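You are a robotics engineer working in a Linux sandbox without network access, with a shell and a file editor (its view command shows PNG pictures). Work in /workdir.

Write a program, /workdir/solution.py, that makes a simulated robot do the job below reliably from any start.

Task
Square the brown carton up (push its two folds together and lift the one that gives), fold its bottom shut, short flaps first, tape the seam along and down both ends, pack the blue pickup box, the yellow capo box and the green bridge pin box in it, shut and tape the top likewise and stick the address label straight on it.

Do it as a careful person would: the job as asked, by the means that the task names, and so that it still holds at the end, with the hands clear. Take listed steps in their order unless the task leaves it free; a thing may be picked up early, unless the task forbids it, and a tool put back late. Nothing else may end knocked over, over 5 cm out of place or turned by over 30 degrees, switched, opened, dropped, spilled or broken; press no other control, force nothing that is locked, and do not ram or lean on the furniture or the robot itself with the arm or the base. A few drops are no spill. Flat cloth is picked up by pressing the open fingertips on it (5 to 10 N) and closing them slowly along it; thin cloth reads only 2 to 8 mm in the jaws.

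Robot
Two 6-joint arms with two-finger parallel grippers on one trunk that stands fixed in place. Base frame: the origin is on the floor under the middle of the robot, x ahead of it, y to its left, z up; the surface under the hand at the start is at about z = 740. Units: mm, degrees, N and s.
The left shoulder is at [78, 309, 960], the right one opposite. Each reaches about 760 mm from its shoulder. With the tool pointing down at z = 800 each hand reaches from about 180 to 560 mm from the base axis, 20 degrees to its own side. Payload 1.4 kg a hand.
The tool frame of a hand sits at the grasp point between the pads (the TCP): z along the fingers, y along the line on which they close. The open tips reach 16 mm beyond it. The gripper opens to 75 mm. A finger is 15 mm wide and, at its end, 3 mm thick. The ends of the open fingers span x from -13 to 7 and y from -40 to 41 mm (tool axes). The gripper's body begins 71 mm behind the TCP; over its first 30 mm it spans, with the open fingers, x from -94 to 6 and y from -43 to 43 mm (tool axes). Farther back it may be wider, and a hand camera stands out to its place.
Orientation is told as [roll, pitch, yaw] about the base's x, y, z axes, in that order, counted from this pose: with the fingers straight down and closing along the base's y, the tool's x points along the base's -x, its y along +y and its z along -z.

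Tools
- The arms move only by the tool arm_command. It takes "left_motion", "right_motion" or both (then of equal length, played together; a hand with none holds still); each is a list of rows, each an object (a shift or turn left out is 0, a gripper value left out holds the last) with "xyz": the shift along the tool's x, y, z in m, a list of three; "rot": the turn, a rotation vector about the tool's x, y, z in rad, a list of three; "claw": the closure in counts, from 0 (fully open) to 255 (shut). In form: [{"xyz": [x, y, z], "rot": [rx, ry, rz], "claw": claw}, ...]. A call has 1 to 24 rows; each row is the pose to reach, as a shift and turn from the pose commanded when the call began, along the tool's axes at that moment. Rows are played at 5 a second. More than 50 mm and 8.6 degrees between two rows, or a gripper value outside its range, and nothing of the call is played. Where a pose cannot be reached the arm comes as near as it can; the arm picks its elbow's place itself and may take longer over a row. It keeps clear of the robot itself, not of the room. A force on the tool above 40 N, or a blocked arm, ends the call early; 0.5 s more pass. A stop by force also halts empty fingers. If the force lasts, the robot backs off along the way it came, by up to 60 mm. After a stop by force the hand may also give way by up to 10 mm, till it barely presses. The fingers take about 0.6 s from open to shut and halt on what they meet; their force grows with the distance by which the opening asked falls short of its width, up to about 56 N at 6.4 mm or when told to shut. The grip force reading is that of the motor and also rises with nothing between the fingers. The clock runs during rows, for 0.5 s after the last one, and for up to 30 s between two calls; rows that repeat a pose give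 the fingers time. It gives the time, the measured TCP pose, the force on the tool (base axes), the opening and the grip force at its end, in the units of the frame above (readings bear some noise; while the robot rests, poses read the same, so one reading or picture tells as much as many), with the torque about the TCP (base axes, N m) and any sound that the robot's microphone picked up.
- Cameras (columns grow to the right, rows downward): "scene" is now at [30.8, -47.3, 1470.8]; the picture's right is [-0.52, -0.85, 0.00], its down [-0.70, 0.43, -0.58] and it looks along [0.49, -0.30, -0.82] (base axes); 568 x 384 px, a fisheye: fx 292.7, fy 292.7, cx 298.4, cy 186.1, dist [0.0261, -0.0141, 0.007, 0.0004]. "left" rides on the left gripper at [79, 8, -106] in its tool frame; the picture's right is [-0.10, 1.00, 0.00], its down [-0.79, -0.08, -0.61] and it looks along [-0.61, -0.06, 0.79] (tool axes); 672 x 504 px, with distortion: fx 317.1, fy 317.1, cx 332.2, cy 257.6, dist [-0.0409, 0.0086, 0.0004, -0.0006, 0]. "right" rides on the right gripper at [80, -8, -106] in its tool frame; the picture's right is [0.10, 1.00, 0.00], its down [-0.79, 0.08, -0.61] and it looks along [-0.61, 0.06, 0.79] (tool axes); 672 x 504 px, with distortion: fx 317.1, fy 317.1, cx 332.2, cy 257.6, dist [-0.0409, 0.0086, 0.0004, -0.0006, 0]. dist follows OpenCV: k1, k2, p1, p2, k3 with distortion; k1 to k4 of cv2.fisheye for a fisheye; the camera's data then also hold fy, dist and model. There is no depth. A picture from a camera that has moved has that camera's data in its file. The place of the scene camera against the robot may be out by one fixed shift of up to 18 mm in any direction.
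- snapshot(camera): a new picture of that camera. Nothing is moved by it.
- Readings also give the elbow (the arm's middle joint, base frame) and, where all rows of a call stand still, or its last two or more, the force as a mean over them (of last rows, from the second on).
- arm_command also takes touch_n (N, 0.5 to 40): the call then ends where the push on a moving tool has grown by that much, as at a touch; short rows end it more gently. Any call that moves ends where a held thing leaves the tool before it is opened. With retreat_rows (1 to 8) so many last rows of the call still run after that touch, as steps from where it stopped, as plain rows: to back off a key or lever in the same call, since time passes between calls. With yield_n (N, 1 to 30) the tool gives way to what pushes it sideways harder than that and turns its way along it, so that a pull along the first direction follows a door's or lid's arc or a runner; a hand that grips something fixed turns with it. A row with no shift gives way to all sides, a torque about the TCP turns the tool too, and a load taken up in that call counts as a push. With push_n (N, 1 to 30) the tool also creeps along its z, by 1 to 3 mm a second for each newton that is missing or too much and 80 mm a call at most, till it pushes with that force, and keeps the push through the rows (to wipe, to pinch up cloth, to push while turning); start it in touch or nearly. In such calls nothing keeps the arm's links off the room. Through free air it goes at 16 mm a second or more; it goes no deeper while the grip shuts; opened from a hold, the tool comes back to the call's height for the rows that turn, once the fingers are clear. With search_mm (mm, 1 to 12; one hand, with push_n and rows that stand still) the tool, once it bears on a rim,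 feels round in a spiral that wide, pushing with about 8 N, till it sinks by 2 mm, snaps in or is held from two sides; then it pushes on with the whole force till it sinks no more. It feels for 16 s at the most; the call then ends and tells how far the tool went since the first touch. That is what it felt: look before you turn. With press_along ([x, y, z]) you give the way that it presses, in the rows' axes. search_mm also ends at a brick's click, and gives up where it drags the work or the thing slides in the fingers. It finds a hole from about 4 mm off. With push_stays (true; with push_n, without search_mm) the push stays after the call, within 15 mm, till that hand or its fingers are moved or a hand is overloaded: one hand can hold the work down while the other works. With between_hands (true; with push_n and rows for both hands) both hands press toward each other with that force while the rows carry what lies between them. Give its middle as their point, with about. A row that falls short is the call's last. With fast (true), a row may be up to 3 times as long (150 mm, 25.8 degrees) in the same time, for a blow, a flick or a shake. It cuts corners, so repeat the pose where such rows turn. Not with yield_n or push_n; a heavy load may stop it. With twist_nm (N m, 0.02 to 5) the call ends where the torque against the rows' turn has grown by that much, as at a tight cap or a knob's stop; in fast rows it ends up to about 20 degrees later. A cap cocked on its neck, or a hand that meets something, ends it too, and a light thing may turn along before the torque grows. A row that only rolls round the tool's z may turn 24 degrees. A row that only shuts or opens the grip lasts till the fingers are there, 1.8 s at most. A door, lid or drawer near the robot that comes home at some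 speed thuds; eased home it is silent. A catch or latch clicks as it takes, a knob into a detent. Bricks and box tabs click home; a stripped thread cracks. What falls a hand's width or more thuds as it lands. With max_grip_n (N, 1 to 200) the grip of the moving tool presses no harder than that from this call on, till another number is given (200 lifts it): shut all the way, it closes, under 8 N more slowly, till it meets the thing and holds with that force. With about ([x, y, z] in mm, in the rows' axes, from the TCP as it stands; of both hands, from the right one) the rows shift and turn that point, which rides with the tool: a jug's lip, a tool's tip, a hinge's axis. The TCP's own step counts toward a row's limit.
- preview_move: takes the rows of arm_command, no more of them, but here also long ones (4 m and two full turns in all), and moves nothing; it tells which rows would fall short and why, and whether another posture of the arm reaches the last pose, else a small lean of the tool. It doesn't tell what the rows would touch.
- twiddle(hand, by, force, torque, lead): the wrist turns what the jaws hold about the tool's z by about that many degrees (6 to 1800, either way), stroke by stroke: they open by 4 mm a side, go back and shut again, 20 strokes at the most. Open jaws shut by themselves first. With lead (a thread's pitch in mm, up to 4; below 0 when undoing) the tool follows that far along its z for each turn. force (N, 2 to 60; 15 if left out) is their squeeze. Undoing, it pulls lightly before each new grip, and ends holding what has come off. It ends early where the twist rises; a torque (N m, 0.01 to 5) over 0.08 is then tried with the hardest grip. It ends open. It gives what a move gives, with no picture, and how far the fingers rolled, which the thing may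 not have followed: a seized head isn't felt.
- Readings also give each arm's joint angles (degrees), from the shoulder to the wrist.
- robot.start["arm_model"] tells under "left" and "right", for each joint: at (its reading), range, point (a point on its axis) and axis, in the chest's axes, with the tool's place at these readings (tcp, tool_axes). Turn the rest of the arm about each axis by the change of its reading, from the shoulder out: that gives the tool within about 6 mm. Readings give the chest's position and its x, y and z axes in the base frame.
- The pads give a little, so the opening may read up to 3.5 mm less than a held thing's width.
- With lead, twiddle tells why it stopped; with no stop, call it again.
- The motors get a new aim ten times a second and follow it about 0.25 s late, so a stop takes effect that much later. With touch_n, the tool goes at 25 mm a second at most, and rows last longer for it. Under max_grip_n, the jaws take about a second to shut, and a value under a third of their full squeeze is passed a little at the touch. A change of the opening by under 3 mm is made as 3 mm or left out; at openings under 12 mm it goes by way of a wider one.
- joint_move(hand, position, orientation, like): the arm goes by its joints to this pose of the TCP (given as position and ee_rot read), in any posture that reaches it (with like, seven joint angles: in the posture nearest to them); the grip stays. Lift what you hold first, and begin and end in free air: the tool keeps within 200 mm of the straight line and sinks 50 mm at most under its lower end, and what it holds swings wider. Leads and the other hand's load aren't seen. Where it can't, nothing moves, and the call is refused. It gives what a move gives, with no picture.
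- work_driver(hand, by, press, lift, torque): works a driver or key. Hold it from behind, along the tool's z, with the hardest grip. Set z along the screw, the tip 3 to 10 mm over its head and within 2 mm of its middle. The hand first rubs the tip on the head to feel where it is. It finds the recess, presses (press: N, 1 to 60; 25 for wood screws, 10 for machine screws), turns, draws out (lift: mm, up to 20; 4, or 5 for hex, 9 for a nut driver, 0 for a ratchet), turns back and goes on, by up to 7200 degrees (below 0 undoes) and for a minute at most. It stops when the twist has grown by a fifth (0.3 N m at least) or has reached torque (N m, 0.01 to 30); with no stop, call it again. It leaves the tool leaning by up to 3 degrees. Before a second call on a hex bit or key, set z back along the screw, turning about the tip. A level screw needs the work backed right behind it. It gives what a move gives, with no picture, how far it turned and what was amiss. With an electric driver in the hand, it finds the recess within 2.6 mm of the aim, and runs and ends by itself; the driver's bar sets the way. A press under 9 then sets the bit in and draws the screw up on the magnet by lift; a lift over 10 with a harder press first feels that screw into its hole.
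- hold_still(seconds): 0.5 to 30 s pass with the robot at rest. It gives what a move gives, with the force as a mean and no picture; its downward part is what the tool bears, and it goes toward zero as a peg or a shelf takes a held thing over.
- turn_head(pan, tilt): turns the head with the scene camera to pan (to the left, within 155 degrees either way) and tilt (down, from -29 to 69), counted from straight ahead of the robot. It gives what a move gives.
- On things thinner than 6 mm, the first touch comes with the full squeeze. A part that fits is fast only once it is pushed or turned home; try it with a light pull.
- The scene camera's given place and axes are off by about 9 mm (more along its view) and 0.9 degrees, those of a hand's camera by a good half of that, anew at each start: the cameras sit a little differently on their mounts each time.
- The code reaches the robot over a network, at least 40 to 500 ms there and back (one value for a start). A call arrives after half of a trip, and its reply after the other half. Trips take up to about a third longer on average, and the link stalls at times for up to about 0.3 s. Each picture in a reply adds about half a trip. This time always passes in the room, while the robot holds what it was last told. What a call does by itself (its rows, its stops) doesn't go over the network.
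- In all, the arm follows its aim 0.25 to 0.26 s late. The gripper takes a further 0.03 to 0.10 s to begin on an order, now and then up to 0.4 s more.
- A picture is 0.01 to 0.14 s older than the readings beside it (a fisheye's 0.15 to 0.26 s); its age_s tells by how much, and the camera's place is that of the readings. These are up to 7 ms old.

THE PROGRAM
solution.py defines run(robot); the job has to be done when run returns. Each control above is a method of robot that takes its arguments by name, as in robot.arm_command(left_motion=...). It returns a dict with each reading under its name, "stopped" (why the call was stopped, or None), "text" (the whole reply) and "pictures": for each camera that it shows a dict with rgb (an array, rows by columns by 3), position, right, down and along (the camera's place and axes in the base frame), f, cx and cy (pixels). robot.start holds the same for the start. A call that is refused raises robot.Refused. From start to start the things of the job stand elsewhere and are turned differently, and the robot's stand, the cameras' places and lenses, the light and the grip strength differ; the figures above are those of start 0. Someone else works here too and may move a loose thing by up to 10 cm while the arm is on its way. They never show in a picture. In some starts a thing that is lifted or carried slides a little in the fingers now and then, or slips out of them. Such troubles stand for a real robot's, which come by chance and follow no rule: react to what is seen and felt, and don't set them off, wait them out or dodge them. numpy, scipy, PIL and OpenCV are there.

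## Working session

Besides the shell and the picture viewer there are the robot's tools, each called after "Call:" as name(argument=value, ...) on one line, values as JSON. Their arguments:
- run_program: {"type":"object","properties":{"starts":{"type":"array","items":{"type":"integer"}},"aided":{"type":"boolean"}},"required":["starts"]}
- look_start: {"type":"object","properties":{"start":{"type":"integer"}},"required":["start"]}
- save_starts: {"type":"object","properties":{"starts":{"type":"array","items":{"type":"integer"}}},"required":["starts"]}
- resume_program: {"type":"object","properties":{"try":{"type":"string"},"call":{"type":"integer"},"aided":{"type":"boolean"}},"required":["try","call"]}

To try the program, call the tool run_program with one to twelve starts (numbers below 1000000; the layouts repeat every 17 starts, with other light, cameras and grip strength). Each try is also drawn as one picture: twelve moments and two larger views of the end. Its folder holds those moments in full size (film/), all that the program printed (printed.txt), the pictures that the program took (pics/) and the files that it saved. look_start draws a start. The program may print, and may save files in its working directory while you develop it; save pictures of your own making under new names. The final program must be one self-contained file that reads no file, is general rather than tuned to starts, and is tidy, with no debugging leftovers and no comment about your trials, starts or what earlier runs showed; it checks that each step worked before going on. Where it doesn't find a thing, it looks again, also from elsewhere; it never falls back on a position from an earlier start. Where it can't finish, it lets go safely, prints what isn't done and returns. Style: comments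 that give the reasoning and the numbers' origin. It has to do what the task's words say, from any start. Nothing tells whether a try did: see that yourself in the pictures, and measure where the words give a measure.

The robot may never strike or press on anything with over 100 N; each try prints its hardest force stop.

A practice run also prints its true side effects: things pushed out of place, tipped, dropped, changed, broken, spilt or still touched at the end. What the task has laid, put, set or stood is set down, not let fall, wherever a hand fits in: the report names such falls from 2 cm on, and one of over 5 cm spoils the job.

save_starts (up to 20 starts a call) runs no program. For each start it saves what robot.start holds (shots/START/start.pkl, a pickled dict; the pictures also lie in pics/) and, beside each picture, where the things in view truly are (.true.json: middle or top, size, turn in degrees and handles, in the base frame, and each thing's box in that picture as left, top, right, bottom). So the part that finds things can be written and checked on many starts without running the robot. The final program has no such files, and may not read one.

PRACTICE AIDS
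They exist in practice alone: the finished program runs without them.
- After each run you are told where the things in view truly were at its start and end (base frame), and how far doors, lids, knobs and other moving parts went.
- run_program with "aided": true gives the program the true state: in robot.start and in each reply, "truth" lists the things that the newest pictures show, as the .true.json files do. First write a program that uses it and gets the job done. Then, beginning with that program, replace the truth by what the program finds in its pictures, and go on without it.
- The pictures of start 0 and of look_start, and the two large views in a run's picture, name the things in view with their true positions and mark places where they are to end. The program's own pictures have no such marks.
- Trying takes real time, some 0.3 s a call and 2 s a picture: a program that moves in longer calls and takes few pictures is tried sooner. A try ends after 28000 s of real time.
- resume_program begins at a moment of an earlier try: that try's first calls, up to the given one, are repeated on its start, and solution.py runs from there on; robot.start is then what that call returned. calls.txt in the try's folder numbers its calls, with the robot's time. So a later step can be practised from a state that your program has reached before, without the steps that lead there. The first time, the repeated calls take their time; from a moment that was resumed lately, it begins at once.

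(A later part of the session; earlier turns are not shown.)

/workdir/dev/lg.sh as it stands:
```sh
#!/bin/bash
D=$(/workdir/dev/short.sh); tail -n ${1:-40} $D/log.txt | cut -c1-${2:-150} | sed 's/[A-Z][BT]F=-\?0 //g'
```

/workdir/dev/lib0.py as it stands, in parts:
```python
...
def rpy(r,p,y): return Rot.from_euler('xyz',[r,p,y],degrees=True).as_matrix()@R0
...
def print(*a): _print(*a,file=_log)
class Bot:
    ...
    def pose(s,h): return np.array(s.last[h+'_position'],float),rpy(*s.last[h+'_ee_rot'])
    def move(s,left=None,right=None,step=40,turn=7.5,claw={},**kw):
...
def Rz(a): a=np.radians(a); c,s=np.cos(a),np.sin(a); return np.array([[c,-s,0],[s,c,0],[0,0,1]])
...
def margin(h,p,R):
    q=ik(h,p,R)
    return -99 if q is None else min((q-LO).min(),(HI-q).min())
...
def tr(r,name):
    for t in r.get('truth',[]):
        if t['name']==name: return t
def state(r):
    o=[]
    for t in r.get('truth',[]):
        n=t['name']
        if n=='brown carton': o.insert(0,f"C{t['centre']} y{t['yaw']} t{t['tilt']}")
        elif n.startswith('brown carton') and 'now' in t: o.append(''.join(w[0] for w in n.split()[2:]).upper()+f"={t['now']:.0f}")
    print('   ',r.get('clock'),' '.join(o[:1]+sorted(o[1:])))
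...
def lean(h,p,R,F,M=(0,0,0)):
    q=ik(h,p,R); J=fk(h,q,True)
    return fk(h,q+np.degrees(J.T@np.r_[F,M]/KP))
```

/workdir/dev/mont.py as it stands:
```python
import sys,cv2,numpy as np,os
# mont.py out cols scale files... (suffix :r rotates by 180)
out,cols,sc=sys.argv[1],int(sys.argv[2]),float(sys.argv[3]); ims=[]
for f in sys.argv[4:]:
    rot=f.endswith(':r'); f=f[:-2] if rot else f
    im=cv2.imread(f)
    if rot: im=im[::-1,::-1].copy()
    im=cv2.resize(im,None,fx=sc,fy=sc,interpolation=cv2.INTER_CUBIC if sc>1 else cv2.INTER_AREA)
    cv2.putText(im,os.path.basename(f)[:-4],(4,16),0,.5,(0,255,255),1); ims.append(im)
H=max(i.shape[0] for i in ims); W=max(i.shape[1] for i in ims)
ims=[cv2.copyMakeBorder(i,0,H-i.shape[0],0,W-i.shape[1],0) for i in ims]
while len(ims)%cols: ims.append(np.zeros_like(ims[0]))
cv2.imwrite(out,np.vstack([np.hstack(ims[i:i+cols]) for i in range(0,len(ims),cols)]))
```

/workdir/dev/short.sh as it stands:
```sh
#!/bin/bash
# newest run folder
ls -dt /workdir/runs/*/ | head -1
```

View /workdir/start0/pics/000_scene.png

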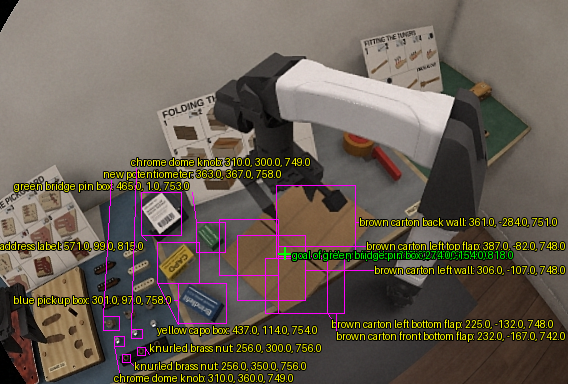

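```bash
cd /workdir; ls runs/011_start11 runs/011_start11/* runs/012_start11/* | head -90; cat runs/011_start11/log.txt | cut -c1-170
```

```text
runs/011_start11/calls.txt
runs/011_start11/film.png
runs/011_start11/log.txt
runs/011_start11/printed.txt
runs/011_start11/solution.py
runs/012_start11/calls.txt
runs/012_start11/film.png
runs/012_start11/log.txt
runs/012_start11/printed.txt
runs/012_start11/solution.py

runs/011_start11:
calls.txt
film
film.png
log.txt
pics
printed.txt
solution.py

runs/011_start11/film:
00_0s.png
01_5s.png
02_5s.png
03_11s.png
04_11s.png
05_17s.png
06_17s.png
07_23s.png
08_23s.png
09_28s.png
10_28s.png
11_28s.png

runs/011_start11/pics:
000_left.json
000_left.png
000_right.json
000_right.png
000_scene.json
000_scene.png
003_scene.json
003_scene.png
020_left.json
020_left.png
021_right.json
021_right.png
022_scene.json
022_scene.png

runs/012_start11/film:
00_0s.png
01_5s.png
02_11s.png
03_17s.png
04_23s.png
05_29s.png
06_29s.png
07_36s.png
08_36s.png
09_42s.png
10_46s.png
11_46s.png

runs/012_start11/pics:
029_scene.json
029_scene.png
035_scene.json
035_scene.png
l cmd [377.6 -37.3 870. ] got [380.1 -35.8 874.6] [0.6, -24.9, -85.7] F [-1.8, 1.8, 0.1] w 75.2 dq [ 0.1  0.4  0.4 -0.5 -0.7 -0.3]
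r cmd [ 405.5 -436.3  870. ] got [ 404.7 -435.4  871.5] [21.0, -15.2, 4.3] F [-0.1, 0.1, -0.5] w 0.0 dq [-0.3  1.1 -1.2  0.9 -0.6 -0.3]
    None C[386.0, -157.0, 742.0] y-86.0 t0 BBF=0 BTF=0 BW=178 FBF=0 FTF=0 LBF=0 LTF=0 LW=2
STOP stopped in row 9 (right hand): the force on the tool passed its limit at 40 N (the readings are from after the stop); the commanded pose is now the measured one
l cmd [381.5 -37.8 761.7] got [381.5 -37.8 761.7] [0.8, -25.2, -85.7] F [0.5, -0.7, 0.5] w 75.2 dq [ 0. -0. -0.  0.  0. -0.]
r cmd [ 405.8 -434.8  759.6] got [ 405.8 -434.8  759.6] [22.0, -15.0, 3.9] F [-0.6, 1.1, 0.6] w 0.0 dq [ 0.  -0.1  0.1 -0.2 -0.   0.1]
l cmd [358.  -10.7 728.6] got [380.6 -36.2 759.4] [0.0, -24.6, -85.5] F [-2.2, 1.6, 8.1] w 74.8 dq [ 0.   3.1  1.5  3.   0.6 -0.4]
r cmd [ 405.5 -436.3  759.6] got [ 405.4 -436.5  759.6] [22.0, -15.1, 4.1] F [-0.4, -0.4, 0.0] w 0.0 dq [ 0.   0.1 -0.1  0.1 -0.   0.1]
l cmd [363.4 -29.3 734.6] got [379.3 -38.7 759.6] [0.2, -24.7, -86.2] F [-1.1, 3.3, 9.3] w 74.8 dq [ 0.2  2.8  0.9  0.2 -1.  -0.2]
r cmd [ 396.8 -414.4  762.7] got [ 401.3 -426.2  762.2] [24.3, -14.1, 3.7] F [0.0, -0.5, 0.4] w 0.0 dq [ 0.5  0.3  0.4  1.4 -1.7  0.7]
    11.4 C[386.0, -155.0, 742.0] y-86.0 t0 BBF=0 BTF=0 BW=178 FBF=0 FTF=0 LBF=0 LTF=0 LW=2
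l cmd [365.9 -38.6 738.1] got [379.7 -39.1 760. ] [0.2, -24.8, -86.3] F [-0.5, 2.4, 9.8] w 74.8 dq [ 0.5  2.6  0.9 -1.3 -1.8 -0.1]
r cmd [ 391.5 -393.8  764.3] got [ 399.4 -422.3  760.9] [24.4, -14.1, 3.1] F [-0.2, -6.2, 4.3] w 0.0 dq [ 1.9 -0.2  1.4  2.3 -3.2  1.6]
    13.3 C[389.0, -153.0, 743.0] y-87.0 t0 BBF=0 BTF=0 BW=178 FBF=0 FTF=0 LBF=0 LTF=0 LW=2
l cmd [368.2 -47.9 741.8] got [379.7 -39.3 760. ] [0.2, -24.8, -86.3] F [-2.5, 4.6, 9.2] w 74.8 dq [ 0.8  2.4  0.6 -2.7 -2.7 -0.1]
r cmd [ 386.7 -379.7  766.3] got [ 399.2 -421.3  760.8] [23.8, -14.0, 3.0] F [0.2, -8.7, 3.6] w 0.0 dq [ 2.6  0.1  1.6  3.9 -5.3  2. ]
    14.9 C[389.0, -153.0, 743.0] y-87.0 t0 BBF=0 BTF=0 BW=178 FBF=0 FTF=0 LBF=0 LTF=0 LW=2
l cmd [368.2 -47.9 741.8] got [379.7 -39.3 760. ] [0.2, -24.8, -86.3] F [-2.3, 4.3, 9.2] w 74.8 dq [ 0.8  2.4  0.6 -2.7 -2.7 -0.1]
r cmd [ 387.9 -379.   787.5] got [ 399.4 -420.9  771.6] [23.1, -14.0, 3.4] F [0.5, -8.1, -0.7] w 0.0 dq [ 2.4 -1.1  1.1  5.8 -6.   2.1]
    16.9 C[389.0, -153.0, 745.0] y-87.0 t1 BBF=0 BTF=0 BW=178 FBF=-0 FTF=0 LBF=0 LTF=0 LW=2
l cmd [368.2 -47.9 741.8] got [379.8 -39.2 760. ] [0.2, -24.8, -86.3] F [-2.1, 6.1, 9.4] w 74.8 dq [ 0.8  2.4  0.6 -2.8 -2.7 -0.1]
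r cmd [ 389.  -378.8  808.8] got [ 399.2 -419.4  794.8] [23.2, -14.0, 3.5] F [-0.3, -8.2, -1.0] w 0.0 dq [ 2.3 -0.6  0.7  5.4 -6.1  2.2]
    18.8 C[389.0, -152.0, 752.0] y-87.0 t5 BBF=0 BTF=0 BW=178 FBF=-0 FTF=0 LBF=0 LTF=0 LW=2
l cmd [370.5 -57.1 745.8] got [380.  -39.7 760.1] [0.3, -24.9, -86.2] F [-2.6, 6.0, 10.1] w 74.8 dq [ 1.1  2.2  0.3 -4.1 -3.6 -0.2]
r cmd [ 385.  -367.5  811.7] got [ 399.6 -418.5  798.1] [23.1, -14.2, 3.3] F [0.0, -10.3, 0.2] w 0.0 dq [ 2.8 -0.1  1.1  6.6 -7.7  2.5]
    20.3 C[389.0, -153.0, 753.0] y-87.0 t5 BBF=0 BTF=0 BW=178 FBF=-0 FTF=0 LBF=0 LTF=0 LW=2
l cmd [372.5 -66.3 750.1] got [380.1 -40.  760.7] [0.3, -24.9, -86.2] F [-1.7, 7.7, 8.3] w 74.8 dq [ 1.4  2.2  0.1 -5.5 -4.4 -0.2]
r cmd [ 381.1 -357.   814.9] got [ 399.6 -417.6  798.2] [23.1, -14.2, 3.3] F [0.5, -12.3, 0.4] w 0.0 dq [ 3.3 -0.1  1.4  7.8 -9.3  3. ]
    21.7 C[389.0, -152.0, 753.0] y-87.0 t5 BBF=0 BTF=0 BW=178 FBF=-0 FTF=0 LBF=0 LTF=0 LW=2
l cmd [374.4 -75.4 754.7] got [380.1 -40.4 760.6] [0.4, -25.0, -86.3] F [-3.2, 8.4, 9.1] w 74.8 dq [ 1.6  2.  -0.2 -6.8 -5.3 -0.2]
r cmd [ 377.2 -346.8  818.5] got [ 399.4 -416.6  798.7] [23.3, -14.1, 3.2] F [-0.2, -13.5, 0.0] w 0.0 dq [  3.9  -0.1   1.7   9.1 -10.9   3.4]
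    23.0 C[389.0, -152.0, 753.0] y-87.0 t5 BBF=0 BTF=0 BW=178 FBF=-0 FTF=0 LBF=0 LTF=0 LW=2
l cmd [376.1 -84.4 759.5] got [380.4 -40.9 761.1] [0.5, -25.1, -86.3] F [0.8, 8.6, 11.4] w 74.8 dq [ 1.9  1.9 -0.6 -8.1 -6.1 -0.3]
r cmd [ 373.4 -336.8  822.3] got [ 399.  -415.6  799.5] [23.2, -14.2, 3.2] F [-1.2, -15.6, 1.1] w 0.0 dq [  4.3   0.2   1.7  10.6 -12.5   3.9]
    24.3 C[389.0, -152.0, 753.0] y-87.0 t5 BBF=0 BTF=0 BW=178 FBF=-0 FTF=0 LBF=0 LTF=0 LW=2
l cmd [377.6 -93.4 764.6] got [380.5 -41.2 761.2] [0.5, -25.2, -86.3] F [-0.6, 9.4, 10.5] w 74.8 dq [ 2.2  1.8 -0.8 -9.4 -6.9 -0.3]
r cmd [ 369.6 -327.   826.5] got [ 399.3 -414.8  800.3] [23.3, -14.1, 3.0] F [-1.3, -16.7, 0.2] w 0.0 dq [  4.9   0.3   2.3  11.6 -14.1   4.3]
    25.6 C[389.0, -152.0, 754.0] y-87.0 t6 BBF=0 BTF=0 BW=178 FBF=-0 FTF=0 LBF=0 LTF=0 LW=2
l cmd [ 379.  -102.3  770. ] got [380.5 -42.1 761.3] [0.6, -25.3, -86.3] F [0.2, 13.0, 8.6] w 74.8 dq [  2.4   1.6  -1.1 -10.8  -7.9  -0.4]
r cmd [ 366.  -317.7  830.9] got [ 398.  -411.1  801.9] [23.6, -13.6, 3.0] F [0.7, -18.9, 2.0] w 0.0 dq [  5.    0.5   2.6  12.3 -15.7   4.5]
    27.0 C[389.0, -153.0, 743.0] y-87.0 t0 BBF=0 BTF=0 BW=163 FBF=0 FTF=0 LBF=0 LTF=0 LW=17
    None C[389.0, -153.0, 743.0] y-87.0 t0 BBF=0 BTF=0 BW=163 FTF=0 LBF=0 LTF=0 LW=17 RBF=-0 RW=17
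    None C[389.0, -153.0, 743.0] y-87.0 t0 BBF=0 BTF=0 BW=163 FTF=0 LBF=0 LTF=0 LW=17 RBF=-0 RW=17
```

```bash
cd /workdir; cat > tmp/geo.py <<'E'
import json,glob,numpy as np,collections
np.set_printoptions(precision=1,suppress=True)
acc=collections.defaultdict(list); ex={}
for s in range(17):
    T={}
    for f in glob.glob(f'shots/{s}/pics/*.true.json'):
        for t in json.load(open(f))['things']: T.setdefault(t['name'],t)
    if 'brown carton' not in T: continue
    c=T['brown carton']; o=np.array(c['centre']); o[2]=740
    y=np.radians(c['yaw'])
    if 'brown carton front bottom flap' in T and 'brown carton back wall' in T:
        pass
    R=np.array([[np.cos(y),-np.sin(y),0],[np.sin(y),np.cos(y),0],[0,0,1]])
    for n,t in T.items():
        if 'carton' in n:
            ex[n]=t
            for k in('centre','pivot','top'):
                if k in t: acc[n,k].append((np.array(t[k])-o)@R)
            for h in t.get('handles',[]): acc[n,'handle'].append((np.array(h)-o)@R)
            if 'axis' in t: acc[n,'axis'].append(np.array(t['axis'])@R*100)
for k in sorted(acc): print(k,len(acc[k]),np.mean(acc[k],0),np.std(acc[k],0))
for n in ex: print(n,{k:v for k,v in ex[n].items() if k not in('name','centre','pivot','handles','axis','box')})
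E
python3 tmp/geo.py
```

```text
('brown carton', 'centre') 15 [0. 0. 2.] [0. 0. 0.]
('brown carton back bottom flap', 'axis') 12 [100.   -0.2   0. ] [0.1 0.3 0. ]
('brown carton back bottom flap', 'centre') 12 [149.6 -89.   11. ] [0.5 0.7 0. ]
('brown carton back bottom flap', 'handle') 12 [ 185.3 -118.9   11. ] [0.7 0.9 0. ]
('brown carton back bottom flap', 'pivot') 12 [149.7 -50.9  11. ] [0.4 0.6 0. ]
('brown carton back top flap', 'axis') 2 [-100.    -0.2    0. ] [0.1 0.3 0. ]
('brown carton back top flap', 'centre') 2 [149.4  88.8  11. ] [0.4 0.4 0. ]
('brown carton back top flap', 'handle') 2 [149.5 118.7  11. ] [0.6 0.5 0. ]
('brown carton back top flap', 'pivot') 2 [149.5  50.8  11. ] [0.2 0.5 0. ]
('brown carton back wall', 'axis') 10 [  -0.1 -100.     0. ] [0.5 0.2 0. ]
('brown carton back wall', 'centre') 10 [149.9  -0.1  11. ] [0.4 0.8 0. ]
('brown carton back wall', 'pivot') 10 [259.9  -0.2   9. ] [0.4 1.4 0. ]
('brown carton front bottom flap', 'axis') 15 [-100.     0.1    0. ] [0.2 0.5 0. ]
('brown carton front bottom flap', 'centre') 15 [ -0.2 -88.8   2. ] [0.6 0.4 0. ]
('brown carton front bottom flap', 'handle') 15 [ -35.9 -118.4    2. ] [0.7 0.5 0. ]
('brown carton front bottom flap', 'pivot') 15 [ -0.  -50.6   2. ] [0.4 0.5 0. ]
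('brown carton front top flap', 'axis') 2 [100.    0.2   0. ] [0.1 0.3 0. ]
('brown carton front top flap', 'centre') 2 [-0.8 88.9  2. ] [0.3 0.1 0. ]
('brown carton front top flap', 'handle') 2 [ -0.7 118.3   2. ] [0.4 0.3 0. ]
('brown carton front top flap', 'pivot') 2 [-0.8 50.3  2. ] [0.  0.3 0. ]
('brown carton inside', 'top') 15 [ -0.1 -44.4  78. ] [0.4 0.4 0. ]
('brown carton left bottom flap', 'axis') 15 [100.   -0.1   3. ] [0.2 0.5 0. ]
('brown carton left bottom flap', 'centre') 15 [-35.3 -84.8   8. ] [0.4 0.4 0. ]
('brown carton left bottom flap', 'handle') 15 [ -11.2 -114.6    9. ] [0.6 0.5 0. ]
('brown carton left bottom flap', 'pivot') 15 [-35.2 -46.7   8. ] [0.4 0.4 0. ]
('brown carton left top flap', 'axis') 5 [-99.9  -0.1  -3. ] [0.2 0.5 0. ]
('brown carton left top flap', 'centre') 5 [-35.3  85.1   8. ] [0.6 0.2 0. ]
('brown carton left top flap', 'handle') 5 [-35.2 114.7   8. ] [0.8 0.5 0. ]
('brown carton left top flap', 'pivot') 5 [-35.2  47.    8. ] [0.6 0.6 0. ]
('brown carton left wall', 'axis') 11 [  -0.1 -100.     0. ] [0.5 0.2 0. ]
('brown carton left wall', 'centre') 11 [-35.2   0.2   8. ] [0.4 0.3 0. ]
('brown carton left wall', 'pivot') 11 [39.8  0.2  9. ] [0.4 0.4 0. ]
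brown carton {'size': [220.0, 101.0, 4.0], 'yaw': -79.0, 'tilt': 0, 'foot_top_z': [740.0, 743.0]}
brown carton inside {'top': [411.0, -94.0, 818.0], 'size': [208.0, 138.0], 'yaw': -79.0}
brown carton left wall {'moves': 'turns', 'now': 2.0, 'shut_open': [90.0, 0.0]}
brown carton left bottom flap {'moves': 'turns', 'now': 0.0, 'shut_open': [90.0, 0.0]}
brown carton front bottom flap {'moves': 'turns', 'now': 0.0, 'shut_open': [90.0, 0.0]}
brown carton back wall {'moves': 'turns', 'now': 178.0, 'shut_open': [90.0, 0.0]}
brown carton left top flap {'moves': 'turns', 'now': 0.0, 'shut_open': [90.0, 0.0]}
brown carton back bottom flap {'moves': 'turns', 'now': 0.0, 'shut_open': [90.0, 0.0]}
brown carton front top flap {'moves': 'turns', 'now': 0.0, 'shut_open': [90.0, 0.0]}
brown carton back top flap {'moves': 'turns', 'now': 0.0, 'shut_open': [90.0, 0.0]}
```

```bash
cd /workdir; ls runs/0{06,07,08,09,10,13,14,15}_start11/pics/*.png | tr '\n' ' ' | sed 's/runs\///g; s/_start11\/pics//g'
```

```text
006/000_left.png 006/000_right.png 006/000_scene.png 006/003_scene.png 007/000_left.png 007/000_right.png 007/000_scene.png 007/003_scene.png 007/005_scene.png 007/006_left.png 007/007_right.png 007/013_scene.png 007/016_scene.png 007/021_scene.png 007/024_scene.png 007/028_scene.png 008/000_left.png 008/000_right.png 008/000_scene.png 008/003_scene.png 008/015_left.png 008/016_right.png 008/017_scene.png 008/024_right.png 008/025_scene.png 009/000_left.png 009/000_right.png 009/000_scene.png 009/003_scene.png 009/016_left.png 009/017_right.png 009/018_scene.png 010/000_left.png 010/000_right.png 010/000_scene.png 010/003_scene.png 010/018_left.png 010/019_right.png 010/020_scene.png 013/000_left.png 013/000_right.png 013/000_scene.png 013/006_scene.png 013/028_scene.png 013/040_scene.png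 013/050_scene.png 014/000_left.png 014/000_right.png 014/000_scene.png 014/003_scene.png 014/019_left.png 014/020_right.png 014/021_scene.png 014/026_scene.png 014/042_left.png 014/043_right.png 014/044_scene.png 014/049_scene.png 014/065_left.png 014/066_right.png 014/067_scene.png 014/072_scene.png 014/088_left.png 014/089_right.png 014/090_scene.png 014/095_scene.png 014/110_left.png 014/111_right.png 014/112_scene.png 015/000_left.png 015/000_right.png 015/000_scene.png 015/003_scene.png 015/020_left.png 015/021_right.png 015/022_scene.png 015/027_scene.png 015/044_left.png 015/045_right.png 015/047_scene.png 015/052_scene.png 015/069_left.png 015/070_right.png 015/072_scene.png 015/077_scene.png 015/080_left.png 015/083_left.png 015/087_left.png 
```

```bash
cd /workdir; python3 dev/mont.py tmp/a.png 2 1 runs/011_start11/pics/020_left.png:r runs/011_start11/pics/021_right.png:r runs/015_start11/pics/020_left.png:r runs/015_start11/pics/021_right.png:r
```

```text
(no output)
```

View /workdir/tmp/a.png

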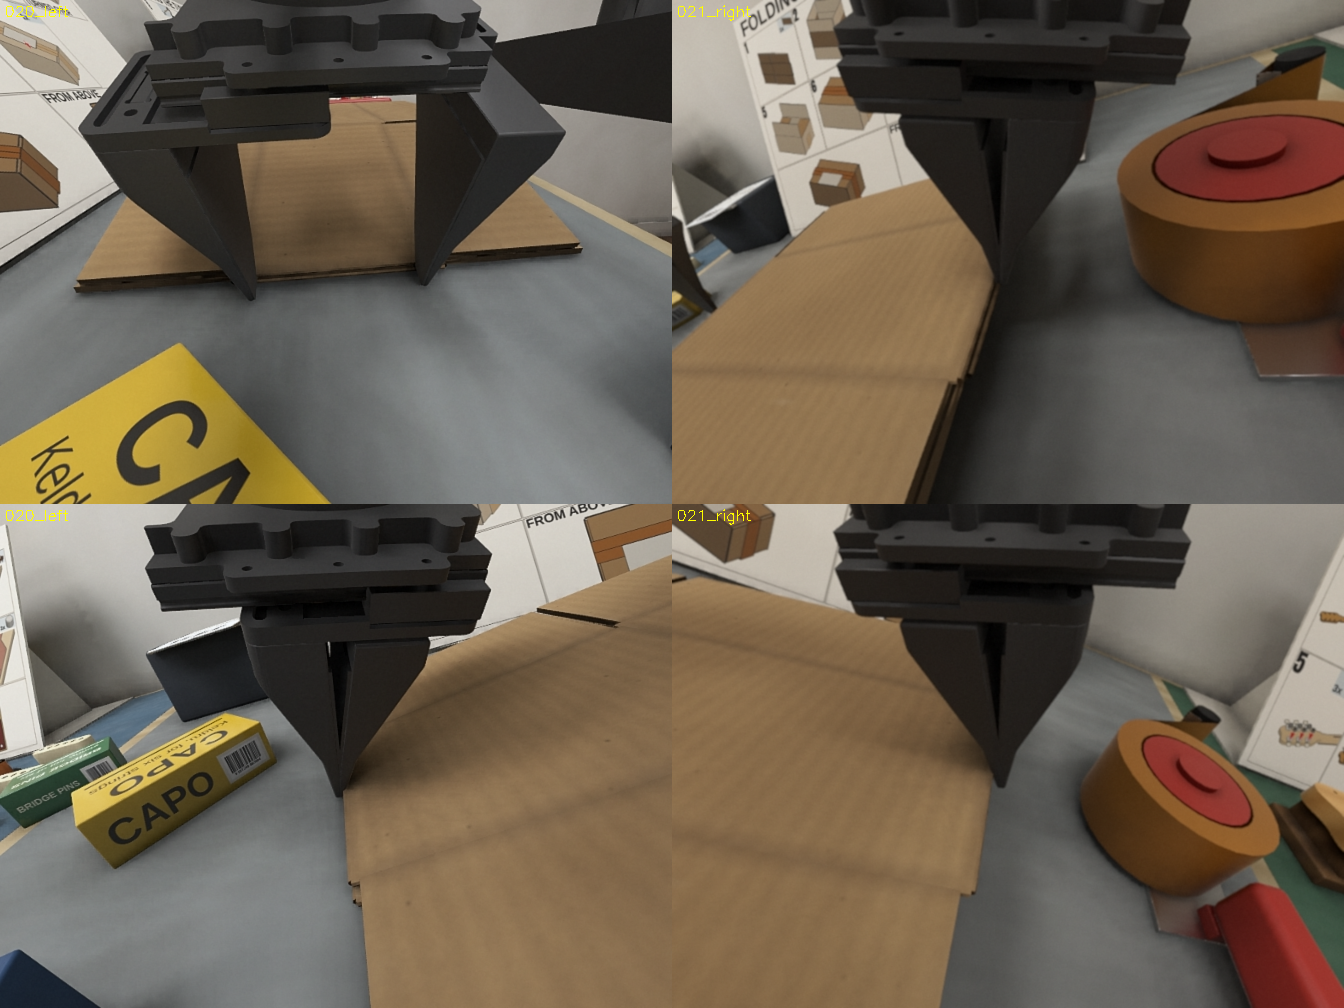

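```bash
cd /workdir; cat > dev/crop.py <<'E'
import sys,cv2,numpy as np
# crop.py out scale file[:r],x0,y0,x1,y1 ...   (coordinates after the optional 180 deg turn)
out,sc=sys.argv[1],float(sys.argv[2]); ims=[]
for a in sys.argv[3:]:
    f,*b=a.split(','); x0,y0,x1,y1=map(int,b)
    im=cv2.imread(f[:-2] if f.endswith(':r') else f)
    if f.endswith(':r'): im=im[::-1,::-1]
    im=cv2.resize(im[y0:y1,x0:x1],None,fx=sc,fy=sc,interpolation=cv2.INTER_CUBIC)
    im=(255*(im/255.)**0.7).astype(np.uint8); ims.append(im)
H=max(i.shape[0] for i in ims)
cv2.imwrite(out,np.hstack([cv2.copyMakeBorder(i,0,H-i.shape[0],0,4,0) for i in ims]))
E
python3 dev/crop.py tmp/a.png 4 runs/011_start11/pics/021_right.png:r,250,250,350,430 runs/015_start11/pics/020_left.png:r,320,260,390,430 runs/015_start11/pics/021_right.png:r,280,240,350,420
```

```text
(no output)
```

View /workdir/tmp/a.png

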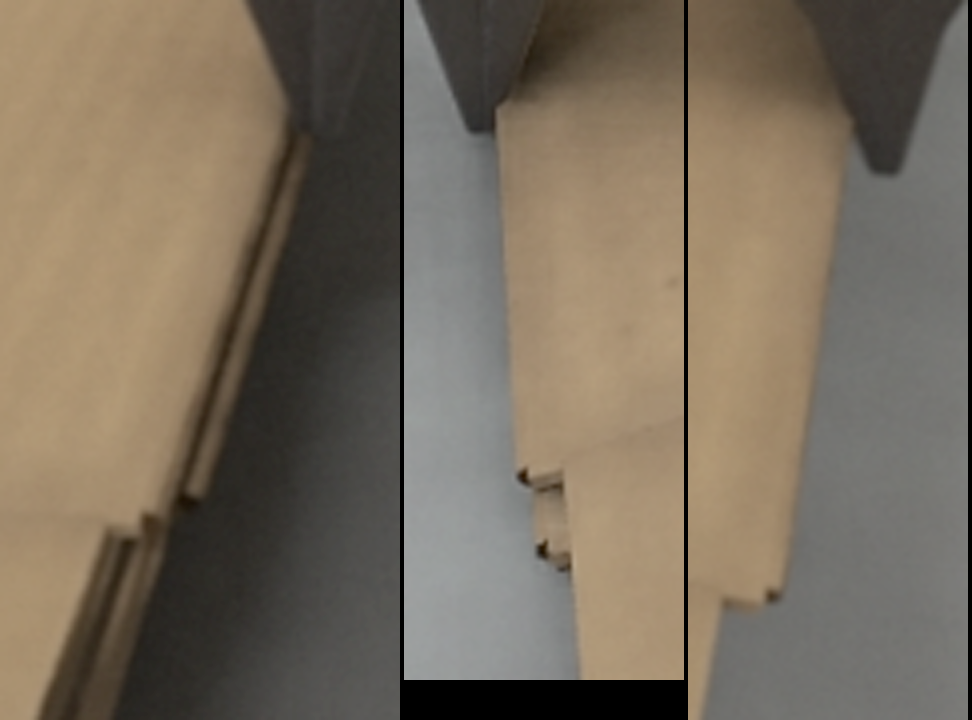

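```bash
cd /workdir; cat dev/lib0.py > solution.py; cat >> solution.py <<'E'
def run(robot):
    b=Bot(robot); z=np.array([0,0,1.])
    robot.turn_head(pan=-20,tilt=58)
    b.move(left=([330,50,900],rpy(-30,-15,0)),right=([380,-420,900],rpy(10,-15,0)),claw={'right':255,'left':255})
    for name,Rl,Rr,vl,vr in [('-37 0',rpy(-37,-15,0),rpy(0,-15,0),0,0),('-47 0',rpy(-47,-15,0),rpy(0,-15,0),0,0),('-30 0',rpy(-30,-15,0),rpy(0,-15,0),0,0)]:
        r=robot.snapshot(camera='scene'); c=tr(r,'brown carton'); print('==',name); state(r)
        y=c['yaw']; u=Rz(y)[:,0]; v=Rz(y)[:,1];  o=np.array(c['centre']); o[2]=740
        P=lambda a,bb,cc: o+a*u+bb*v+cc*z
        RL=Rz(y+90)@Rl; RR=Rz(y+90)@Rr
        b.move(left=(P(-135,vl,40),RL),right=(P(280,vr,40),RR),step=25)
        b.move(left=(P(-135,vl,0),RL),right=(P(280,vr,8),RR),step=5)
        pl=b.pose('left')[0]; zr=b.pose('right')[0][2]-740
        b.move(left=lean('left',pl,RL,-z*8),right=(P(280,vr,zr),RR),step=15)
        for F,dz in ((4,0),(6,0),(8,0),(8,20),(8,35),(11,35),(14,35),(17,35),(20,35),(23,35),(26,35),(29,35)):
            pr=b.pose('right')[0]; a=(pr-o)@u
            r=b.move(left=lean('left',pl,RL,u*F*.8-z*8),right=lean('right',P(a,vr,zr+1+dz),RR,-u*F+z*F*dz/370),step=6); state(r)
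            if tr(r,'brown carton left wall')['now']>6: break
        print('RESULT',name,F,dz,tr(r,'brown carton left wall')['now'])
        r=robot.snapshot(camera='left'); r=robot.snapshot(camera='right'); r=robot.snapshot(camera='scene')
        b.move(left=lean('left',pl,RL,-z*5),right=lean('right',P(a+5,vr,zr+2),RR,-u*3),step=8)
        b.move(left=(pl-u*10,RL),right=(P(280,vr,zr+3),RR),step=10)
        b.move(left=(pl-u*30+z*100,RL),right=(P(280,vr,120),RR))
    r=robot.snapshot(camera='scene'); state(r)
E
```

```text
(no output)
```

Call:
run_program(starts=[11], aided=true)

```text
start 11: the program ran to its end; ended at 66 s after 50 calls; force stops 0; side effects: none; picture: runs/016_start11/film.png
truly, at the start (base frame, mm): brown carton middle [386.0, -157.0, 742.0], turned -86.0 degrees; blue pickup box middle [261.0, 81.0, 758.0], turned 111.0 degrees; brown carton inside top [342.0, -160.0, 818.0], turned -86.0 degrees; yellow capo box middle [411.0, 72.0, 754.0], turned 136.0 degrees; green bridge pin box middle [453.0, 190.0, 753.0], turned 128.0 degrees; address label middle [584.0, 97.0, 815.0], turned -85.0 degrees; knurled brass nut middle [256.0, 400.0, 756.0], turned -90.0 degrees; chrome dome knob middle [310.0, 410.0, 749.0], turned -90.0 degrees; knurled brass nut middle [256.0, 350.0, 756.0], turned -90.0 degrees; new potentiometer middle [363.0, 417.0, 758.0], turned -90.0 degrees; chrome dome knob middle [310.0, 350.0, 749.0], turned -90.0 degrees; nut rail middle [256.0, 350.0, 747.0], turned -90.0 degrees; brown carton left bottom flap middle [299.0, -128.0, 748.0], turned to 0.0 degrees (shut 90.0, open 0.0); brown carton front bottom flap middle [298.0, -163.0, 742.0], turned to 0.0 degrees (shut 90.0, open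 0.0); new potentiometer middle [363.0, 349.0, 758.0], turned -90.0 degrees; knurled brass nut middle [256.0, 300.0, 756.0], turned -90.0 degrees
truly, at the end (base frame, mm): brown carton middle [384.0, -91.0, 742.0], turned -89.0 degrees; blue pickup box middle [261.0, 81.0, 758.0], turned 111.0 degrees; brown carton inside top [340.0, -92.0, 818.0], turned -89.0 degrees; yellow capo box middle [411.0, 72.0, 754.0], turned 136.0 degrees; green bridge pin box middle [453.0, 190.0, 753.0], turned 128.0 degrees; address label middle [584.0, 97.0, 815.0], turned -85.0 degrees; brown carton left wall middle [383.0, -56.0, 748.0], turned to 2.0 degrees (shut 90.0, open 0.0); brown carton right wall middle [388.0, -276.0, 744.0], turned to 2.0 degrees (shut 90.0, open 0.0); red tape gun middle [420.0, -524.0, 769.0], turned 2.0 degrees; brown carton left bottom flap middle [298.0, -58.0, 748.0], turned to 0.0 degrees (shut 90.0, open 0.0); brown carton left top flap middle [468.0, -54.0, 748.0], turned to 0.0 degrees (shut 90.0, open 0.0); brown carton right top flap middle [473.0, -274.0, 744.0], turned to -0.0 degrees (shut 90.0, open 0.0); brown carton right bottom flap middle [303.0, -278.0, 744.0], turned to 0.0 degrees (shut 90.0, open 0.0); brown carton back wall middle [387.0, -241.0, 751.0], turned to 178.0 degrees (shut 90.0, open 0.0); brown carton front bottom flap middle [295.0, -93.0, 742.0], turned to 0.4 degrees (shut 90.0, open 0.0); brown carton back top flap middle [476.0, -239.0, 751.0], turned to 0.0 degrees (shut 90.0, open 0.0)
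truly, parts that move: brown carton left bottom flap turns from 90 (shut) to 0 (open) degrees: 0 at the start, 0 to 0 on the way, 0 at the end; brown carton front bottom flap turns from 90 (shut) to 0 (open) degrees: 0 at the start, 0 to 0.6 on the way, 0.4 at the end; brown carton back wall turns from 90 (shut) to 0 (open) degrees: 178 at the start, 164.2 to 178 on the way, 178 at the end; brown carton back bottom flap turns from 90 (shut) to 0 (open) degrees: 0 at the start, 0 to 0 on the way, 0 at the end; brown carton back top flap turns from 90 (shut) to 0 (open) degrees: 0 at the start, 0 to 0 on the way, 0 at the end; brown carton left wall turns from 90 (shut) to 0 (open) degrees: 2 at the start, 2 to 15.8 on the way, 2 at the end; brown carton left top flap turns from 90 (shut) to 0 (open) degrees: 0 at the start, 0 to 0 on the way, 0 at the end; brown carton front top flap turns from 90 (shut) to 0 (open) degrees: 0 at the start, 0 to 0 on the way, 0 at the end
```

```bash
cd /workdir; grep -v '^[lr] cmd' $(dev/short.sh)/log.txt | cut -c1-150 | sed 's/[A-Z][BT]F=-\?0 //g'
```

```text
== -37 0
    None C[386.0, -157.0, 742.0] y-86.0 t0 BW=178 LW=2
    11.8 C[386.0, -157.0, 742.0] y-86.0 t0 BW=178 LW=2
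    13.3 C[386.0, -152.0, 742.0] y-86.0 t0 BW=178 LW=2
    14.9 C[384.0, -132.0, 742.0] y-87.0 t0 BW=178 LW=2
    16.7 C[385.0, -131.0, 747.0] y-87.0 t3 BW=178 LW=2
    18.0 C[385.0, -131.0, 752.0] y-87.0 t5 BW=178 LW=2
    19.3 C[386.0, -131.0, 753.0] y-87.0 t5 BW=178 LW=2
    20.7 C[387.0, -130.0, 753.0] y-87.0 t5 BW=178 LW=2
    22.2 C[388.0, -128.0, 742.0] y-87.0 t0 BW=164 FBF=1 LW=16
RESULT -37 0 17 35 15.8
== -47 0
    None C[388.0, -129.0, 742.0] y-87.0 t0 BW=178 LW=2 RW=2
    36.4 C[388.0, -129.0, 742.0] y-87.0 t0 BW=178 LW=2 RW=2
    37.8 C[388.0, -129.0, 742.0] y-87.0 t0 BW=178 LW=2 RW=2
    39.3 C[384.0, -114.0, 742.0] y-88.0 t0 BW=178 LW=2 RW=2
    41.0 C[384.0, -114.0, 743.0] y-88.0 t1 BW=173 LW=7 RW=7
RESULT -47 0 8 20 7.2
== -30 0
    None C[386.0, -114.0, 742.0] y-88.0 t0 BW=178 LW=2 RW=2
    53.8 C[386.0, -114.0, 742.0] y-88.0 t0 BW=178 LW=2 RW=2
    55.1 C[386.0, -114.0, 742.0] y-88.0 t0 BW=178 LW=2 RW=2
    56.5 C[386.0, -99.0, 742.0] y-89.0 t0 BW=178 LW=2 RW=2
    58.2 C[386.0, -91.0, 744.0] y-89.0 t1 BW=175 LW=5 RW=5
    59.8 C[382.0, -91.0, 746.0] y-89.0 t2 BW=172 LW=8 RW=8
RESULT -30 0 8 35 7.8
    None C[384.0, -91.0, 742.0] y-89.0 t0 BW=178 LW=2 RW=2
```

```bash
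cd /workdir
cat >> dev/lib0.py <<'E'
def _play(s,left=None,right=None,claw={},**kw):
    path={h:t for h,t in(('left',left),('right',right)) if t is not None}
    n=max(len(t) for t in path.values())
    for h in path:
        path[h]=list(path[h])+[path[h][-1]]*(n-len(path[h]))
        m=[margin(h,p,R) for p,R in path[h]]
        if min(m)<0: print('UNREACHABLE',h,np.array(m)); return s.last
    for a in range(0,n,24):
        args={}
        for h in path:
            p0,Ra=s.cmd[h]; rows=[]
            for p,R in path[h][a:a+24]:
                row={'xyz':(Ra.T@(p-p0)/1000).tolist(),'rot':Rot.from_matrix(Ra.T@R).as_rotvec().tolist()}
                if h in claw: row['claw']=claw[h]
                rows.append(row)
            args[h+'_motion']=rows; s.cmd[h]=path[h][a:a+24][-1]
        s.last=s.r.arm_command(**args,**kw)
        if s.last['stopped']:
            print('STOP',s.last['stopped'])
            for h in ('left','right'): s.cmd[h]=s.pose(h)
            break
    for h in path: print(h[0],'cmd',s.cmd[h][0],'got',s.pose(h)[0],s.last[h+'_ee_rot'],'F',s.last[h+'_contact_force'],'w',s.last[h+'_grip_width'])
    return s.last
Bot.play=_play
def seg(a,b,step=40,turn=7.5):
    (p0,Ra),(p,R)=a,b; rv=Rot.from_matrix(Ra.T@R).as_rotvec(); p=np.array(p,float)
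    n=max(1,int(np.ceil(np.linalg.norm(p-p0)/step)),int(np.ceil(np.degrees(np.linalg.norm(rv))/turn)))
    return [(p0+(p-p0)*(i+1)/n,Ra@Rot.from_rotvec(rv*(i+1)/n).as_matrix()) for i in range(n)]
def via(a,pts,step=40,turn=7.5):
    o=[]
    for q in pts: o+=seg(a,q,step,turn); a=o[-1]
    return o
def tip(p,R): return np.array(p,float)-17*R[:,2],R
Z=np.array([0,0,1.])
E
cat dev/lib0.py > solution.py; cat >> solution.py <<'E'
def run(robot):
    b=Bot(robot); z=Z
    robot.turn_head(pan=-20,tilt=58)
    b.move(left=([330,50,900],rpy(-30,-15,0)),right=([380,-420,900],rpy(10,-15,0)),claw={'right':255,'left':255})
    r=robot.snapshot(camera='scene'); c=tr(r,'brown carton'); state(r)
    y=c['yaw']; u=Rz(y)[:,0]; v=Rz(y)[:,1];  o=np.array(c['centre']); o[2]=740
    P=lambda a,bb,cc: o+a*u+bb*v+cc*z
    RL=Rz(y+90)@rpy(-48,-15,0); RR=Rz(y+90)@rpy(0,-15,0)
    b.move(left=tip(P(-122,0,25),RL),right=tip(P(275,0,25),RR),step=25)
    b.move(left=tip(P(-122,0,-8),RL),right=tip(P(275,0,-6),RR),step=5)
    pl=b.pose('left')[0]; zr=b.pose('right')[0][2]-740
    b.move(left=lean('left',pl,RL,-z*8),right=(P(275,0,zr),RR),step=15)
    for F,dz in ((4,0),(6,0),(8,0),(8,20),(8,35),(11,35),(14,35),(17,35),(20,35),(23,35),(26,35),(29,35)):
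        pr=b.pose('right')[0]; a=(pr-o)@u
        r=b.move(left=lean('left',pl,RL,u*F*.8-z*8),right=lean('right',P(a,0,zr+1+dz),RR,-u*F+z*F*dz/370),step=6); state(r)
        if tr(r,'brown carton left wall')['now']>6: break
    c=tr(r,'brown carton'); o=np.array(c['centre']); o[2]=740; y=c['yaw']; u=Rz(y)[:,0]; v=Rz(y)[:,1]
    th=tr(r,'brown carton left wall')['now']
    def arc(t,F):
        s,c=np.sin(np.radians(t)),np.cos(np.radians(t))
        return lean('right',*tip(P(110+150*c+10,0,max(5,150*s-12)),RR),-u*F)
    for goal in (45,70,90,105,115,125,135):
        ts=np.linspace(th,goal,int(abs(goal-th)/4)+2)
        r=b.play(right=via(b.cmd['right'],[arc(t,np.interp(t,[10,30,60],[8,5,4])) for t in ts]),left=seg(b.cmd['left'],lean('left',pl,RL,u*4-z*8))); state(r)
        th=goal
        if goal>=70:
            ts=np.linspace(goal,goal-50,12)
            robot.snapshot(camera='scene')
            r=b.play(right=via(b.cmd['right'],[arc(t,0) for t in ts])); print('back'); state(r); th=goal-50
            r=robot.hold_still(seconds=3); state(r)
    r=robot.snapshot(camera='scene'); state(r)
E
```

```text
(no output)
```

Call:
run_program(starts=[11], aided=true)

```text
start 11: the program ran to its end; ended at 98 s after 44 calls; force stops 0; side effects: none; picture: runs/017_start11/film.png
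truly, at the start (base frame, mm): brown carton middle [386.0, -157.0, 742.0], turned -86.0 degrees; blue pickup box middle [261.0, 81.0, 758.0], turned 111.0 degrees; brown carton inside top [342.0, -160.0, 818.0], turned -86.0 degrees; yellow capo box middle [411.0, 72.0, 754.0], turned 136.0 degrees; green bridge pin box middle [453.0, 190.0, 753.0], turned 128.0 degrees; address label middle [584.0, 97.0, 815.0], turned -85.0 degrees; knurled brass nut middle [256.0, 400.0, 756.0], turned -90.0 degrees; chrome dome knob middle [310.0, 410.0, 749.0], turned -90.0 degrees; knurled brass nut middle [256.0, 350.0, 756.0], turned -90.0 degrees; new potentiometer middle [363.0, 417.0, 758.0], turned -90.0 degrees; chrome dome knob middle [310.0, 350.0, 749.0], turned -90.0 degrees; nut rail middle [256.0, 350.0, 747.0], turned -90.0 degrees; brown carton left bottom flap middle [299.0, -128.0, 748.0], turned to 0.0 degrees (shut 90.0, open 0.0); brown carton front bottom flap middle [298.0, -163.0, 742.0], turned to 0.0 degrees (shut 90.0, open 0.0); new potentiometer middle [363.0, 349.0, 758.0], turned -90.0 degrees; knurled brass nut middle [256.0, 300.0, 756.0], turned -90.0 degrees
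truly, at the end (base frame, mm): brown carton middle [398.0, -125.0, 742.0], turned -88.0 degrees; blue pickup box middle [261.0, 81.0, 758.0], turned 111.0 degrees; brown carton inside top [353.0, -126.0, 818.0], turned -88.0 degrees; yellow capo box middle [411.0, 72.0, 754.0], turned 136.0 degrees; green bridge pin box middle [453.0, 190.0, 753.0], turned 128.0 degrees; address label middle [584.0, 97.0, 815.0], turned -85.0 degrees; brown carton left wall middle [397.0, -90.0, 748.0], turned to 2.0 degrees (shut 90.0, open 0.0); brown carton left bottom flap middle [312.0, -92.0, 748.0], turned to 0.1 degrees (shut 90.0, open 0.0); brown carton left top flap middle [482.0, -87.0, 748.0], turned to 0.1 degrees (shut 90.0, open 0.0); brown carton back wall middle [402.0, -275.0, 751.0], turned to 178.0 degrees (shut 90.0, open 0.0); brown carton front bottom flap middle [309.0, -127.0, 742.0], turned to 0.3 degrees (shut 90.0, open 0.0); brown carton front top flap middle [487.0, -122.0, 742.0], turned to -0.1 degrees (shut 90.0, open 0.0); brown carton back bottom flap middle [313.0, -277.0, 751.0], turned to 0.3 degrees (shut 90.0, open 0.0); brown carton back top flap middle [491.0, -272.0, 751.0], turned to 0.3 degrees (shut 90.0, open 0.0); label feeder middle [610.0, 99.0, 777.0], turned -85.0 degrees; cream coil cover middle [422.0, 280.0, 749.0], turned -90.0 degrees
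truly, parts that move: brown carton left bottom flap turns from 90 (shut) to 0 (open) degrees: 0 at the start, 0 to 0.1 on the way, 0.1 at the end; brown carton front bottom flap turns from 90 (shut) to 0 (open) degrees: 0 at the start, 0 to 0.4 on the way, 0.3 at the end; brown carton back wall turns from 90 (shut) to 0 (open) degrees: 178 at the start, 177.6 to 178 on the way, 178 at the end; brown carton back bottom flap turns from 90 (shut) to 0 (open) degrees: 0 at the start, 0 to 0.3 on the way, 0.3 at the end; brown carton back top flap turns from 90 (shut) to 0 (open) degrees: 0 at the start, 0 to 0.3 on the way, 0.3 at the end; brown carton left wall turns from 90 (shut) to 0 (open) degrees: 2 at the start, 2 to 2.4 on the way, 2 at the end; brown carton left top flap turns from 90 (shut) to 0 (open) degrees: 0 at the start, 0 to 0.1 on the way, 0.1 at the end; brown carton front top flap turns from 90 (shut) to 0 (open) degrees: 0 at the start, -0.1 to 0 on the way, -0.1 at the end
```

```bash
cd /workdir; grep -v '^l cmd' $(dev/short.sh)/log.txt | cut -c1-120 | sed 's/[A-Z][BT]F=-\?0 //g' | tail -45
```

```text
r cmd [ 361.9 -284.9  800.3] got [ 401.5 -388.4  795.5] [1.5, -14.9, 4.2] F [0.2, -22.4, 1.2] w 0.0 dq [  6.    0.4   2.
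    24.9 C[387.0, -134.0, 753.0] y-86.0 t6 BW=178 LW=2
r cmd [ 356.  -271.1  803.9] got [ 401.9 -386.6  797.1] [1.6, -15.2, 4.3] F [1.0, -24.2, 3.0] w 0.0 dq [  6.7   0.7   2.
    26.2 C[387.0, -134.0, 753.0] y-86.0 t6 BW=178 LW=2
r cmd [ 350.1 -257.5  808. ] got [ 403.6 -384.2  800.5] [1.6, -15.7, 4.3] F [0.3, -29.4, 3.0] w 0.0 dq [  7.3   1.2   2.
    27.6 C[388.0, -133.0, 754.0] y-86.0 t7 BW=178 LW=2
r cmd [ 393.9 -338.3  849. ] got [ 401.6 -378.8  848.4] [-3.9, -15.2, 4.6] F [0.3, -9.8, 2.6] w 0.0
    31.3 C[391.0, -129.0, 769.0] y-87.0 t14 BW=178 LW=2
r cmd [ 392.9 -286.8  885.2] got [ 409.7 -350.8  894.9] [-10.5, -17.7, 4.9] F [-0.1, -14.0, 4.5] w 0.0
    33.6 C[396.0, -117.0, 783.0] y-86.0 t21 BW=178 LW=2
r cmd [ 401.8 -393.6  795.7] got [ 404.8 -394.7  800.5] [-0.4, -15.3, 3.9] F [0.5, 0.8, 0.3] w 0.0
back
    37.0 C[398.0, -125.0, 742.0] y-88.0 t0 BW=178 LW=2
    40.8 C[398.0, -125.0, 742.0] y-88.0 t0 BW=178 LW=2
r cmd [ 391.3 -235.5  895.3] got [ 389.6 -234.7  891.5] [4.6, -14.6, 4.2] F [-1.6, -0.9, -0.6] w 0.0
    45.3 C[398.0, -125.0, 742.0] y-88.0 t0 BW=178 LW=2
r cmd [ 400.  -367.6  840.8] got [ 402.1 -368.4  846.1] [-0.6, -15.5, 4.1] F [-0.7, -0.2, 1.0] w 0.0
back
    48.8 C[398.0, -125.0, 742.0] y-88.0 t0 BW=178 LW=2
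    52.5 C[398.0, -125.0, 742.0] y-88.0 t0 BW=178 LW=2
r cmd [ 389.9 -196.1  891.1] got [ 387.3 -197.4  892.2] [4.6, -15.0, 3.8] F [-1.2, -0.2, 0.9] w 0.0
    56.9 C[398.0, -125.0, 742.0] y-88.0 t0 BW=178 LW=2
r cmd [ 398.  -338.8  867.3] got [ 399.  -337.9  871.3] [-0.4, -15.4, 3.9] F [0.3, 0.9, 0.4] w 0.0
back
    60.4 C[398.0, -125.0, 742.0] y-88.0 t0 BW=178 LW=2
    64.1 C[398.0, -125.0, 742.0] y-88.0 t0 BW=178 LW=2
r cmd [ 388.9 -171.   882.7] got [ 384.6 -171.8  882.6] [4.4, -14.9, 4.0] F [-0.9, -0.6, 0.3] w 0.0
    68.2 C[398.0, -125.0, 742.0] y-88.0 t0 BW=178 LW=2
r cmd [ 396.4 -316.3  880.4] got [ 396.5 -314.2  883.1] [-0.3, -15.0, 3.9] F [-0.1, 0.7, 0.0] w 0.0
back
    71.7 C[398.0, -125.0, 742.0] y-88.0 t0 BW=178 LW=2
    75.4 C[398.0, -125.0, 742.0] y-88.0 t0 BW=178 LW=2
r cmd [ 388.  -147.6  870.2] got [ 385.2 -148.8  872.1] [4.6, -15.5, 3.9] F [-0.5, 0.0, -0.2] w 0.0
    79.5 C[398.0, -125.0, 742.0] y-88.0 t0 BW=178 LW=2
r cmd [ 394.7 -291.7  889.3] got [ 395.  -290.2  889. ] [-0.3, -14.5, 3.9] F [1.9, 0.7, 0.0] w 0.0
back
    83.0 C[398.0, -125.0, 742.0] y-88.0 t0 BW=178 LW=2
    86.7 C[398.0, -125.0, 742.0] y-88.0 t0 BW=178 LW=2
r cmd [ 387.2 -126.8  854. ] got [ 388.5 -126.8  859.5] [5.0, -16.7, 3.9] F [0.1, -0.4, 1.3] w 0.0
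    90.8 C[398.0, -125.0, 742.0] y-88.0 t0 BW=178 LW=2
r cmd [ 392.9 -266.1  893.8] got [ 396.7 -264.5  891.4] [-0.4, -14.8, 3.9] F [2.7, 1.1, -0.4] w 0.0
back
    94.3 C[398.0, -125.0, 742.0] y-88.0 t0 BW=178 LW=2
    98.1 C[398.0, -125.0, 742.0] y-88.0 t0 BW=178 LW=2
    None C[398.0, -125.0, 742.0] y-88.0 t0 BW=178 LW=2
```

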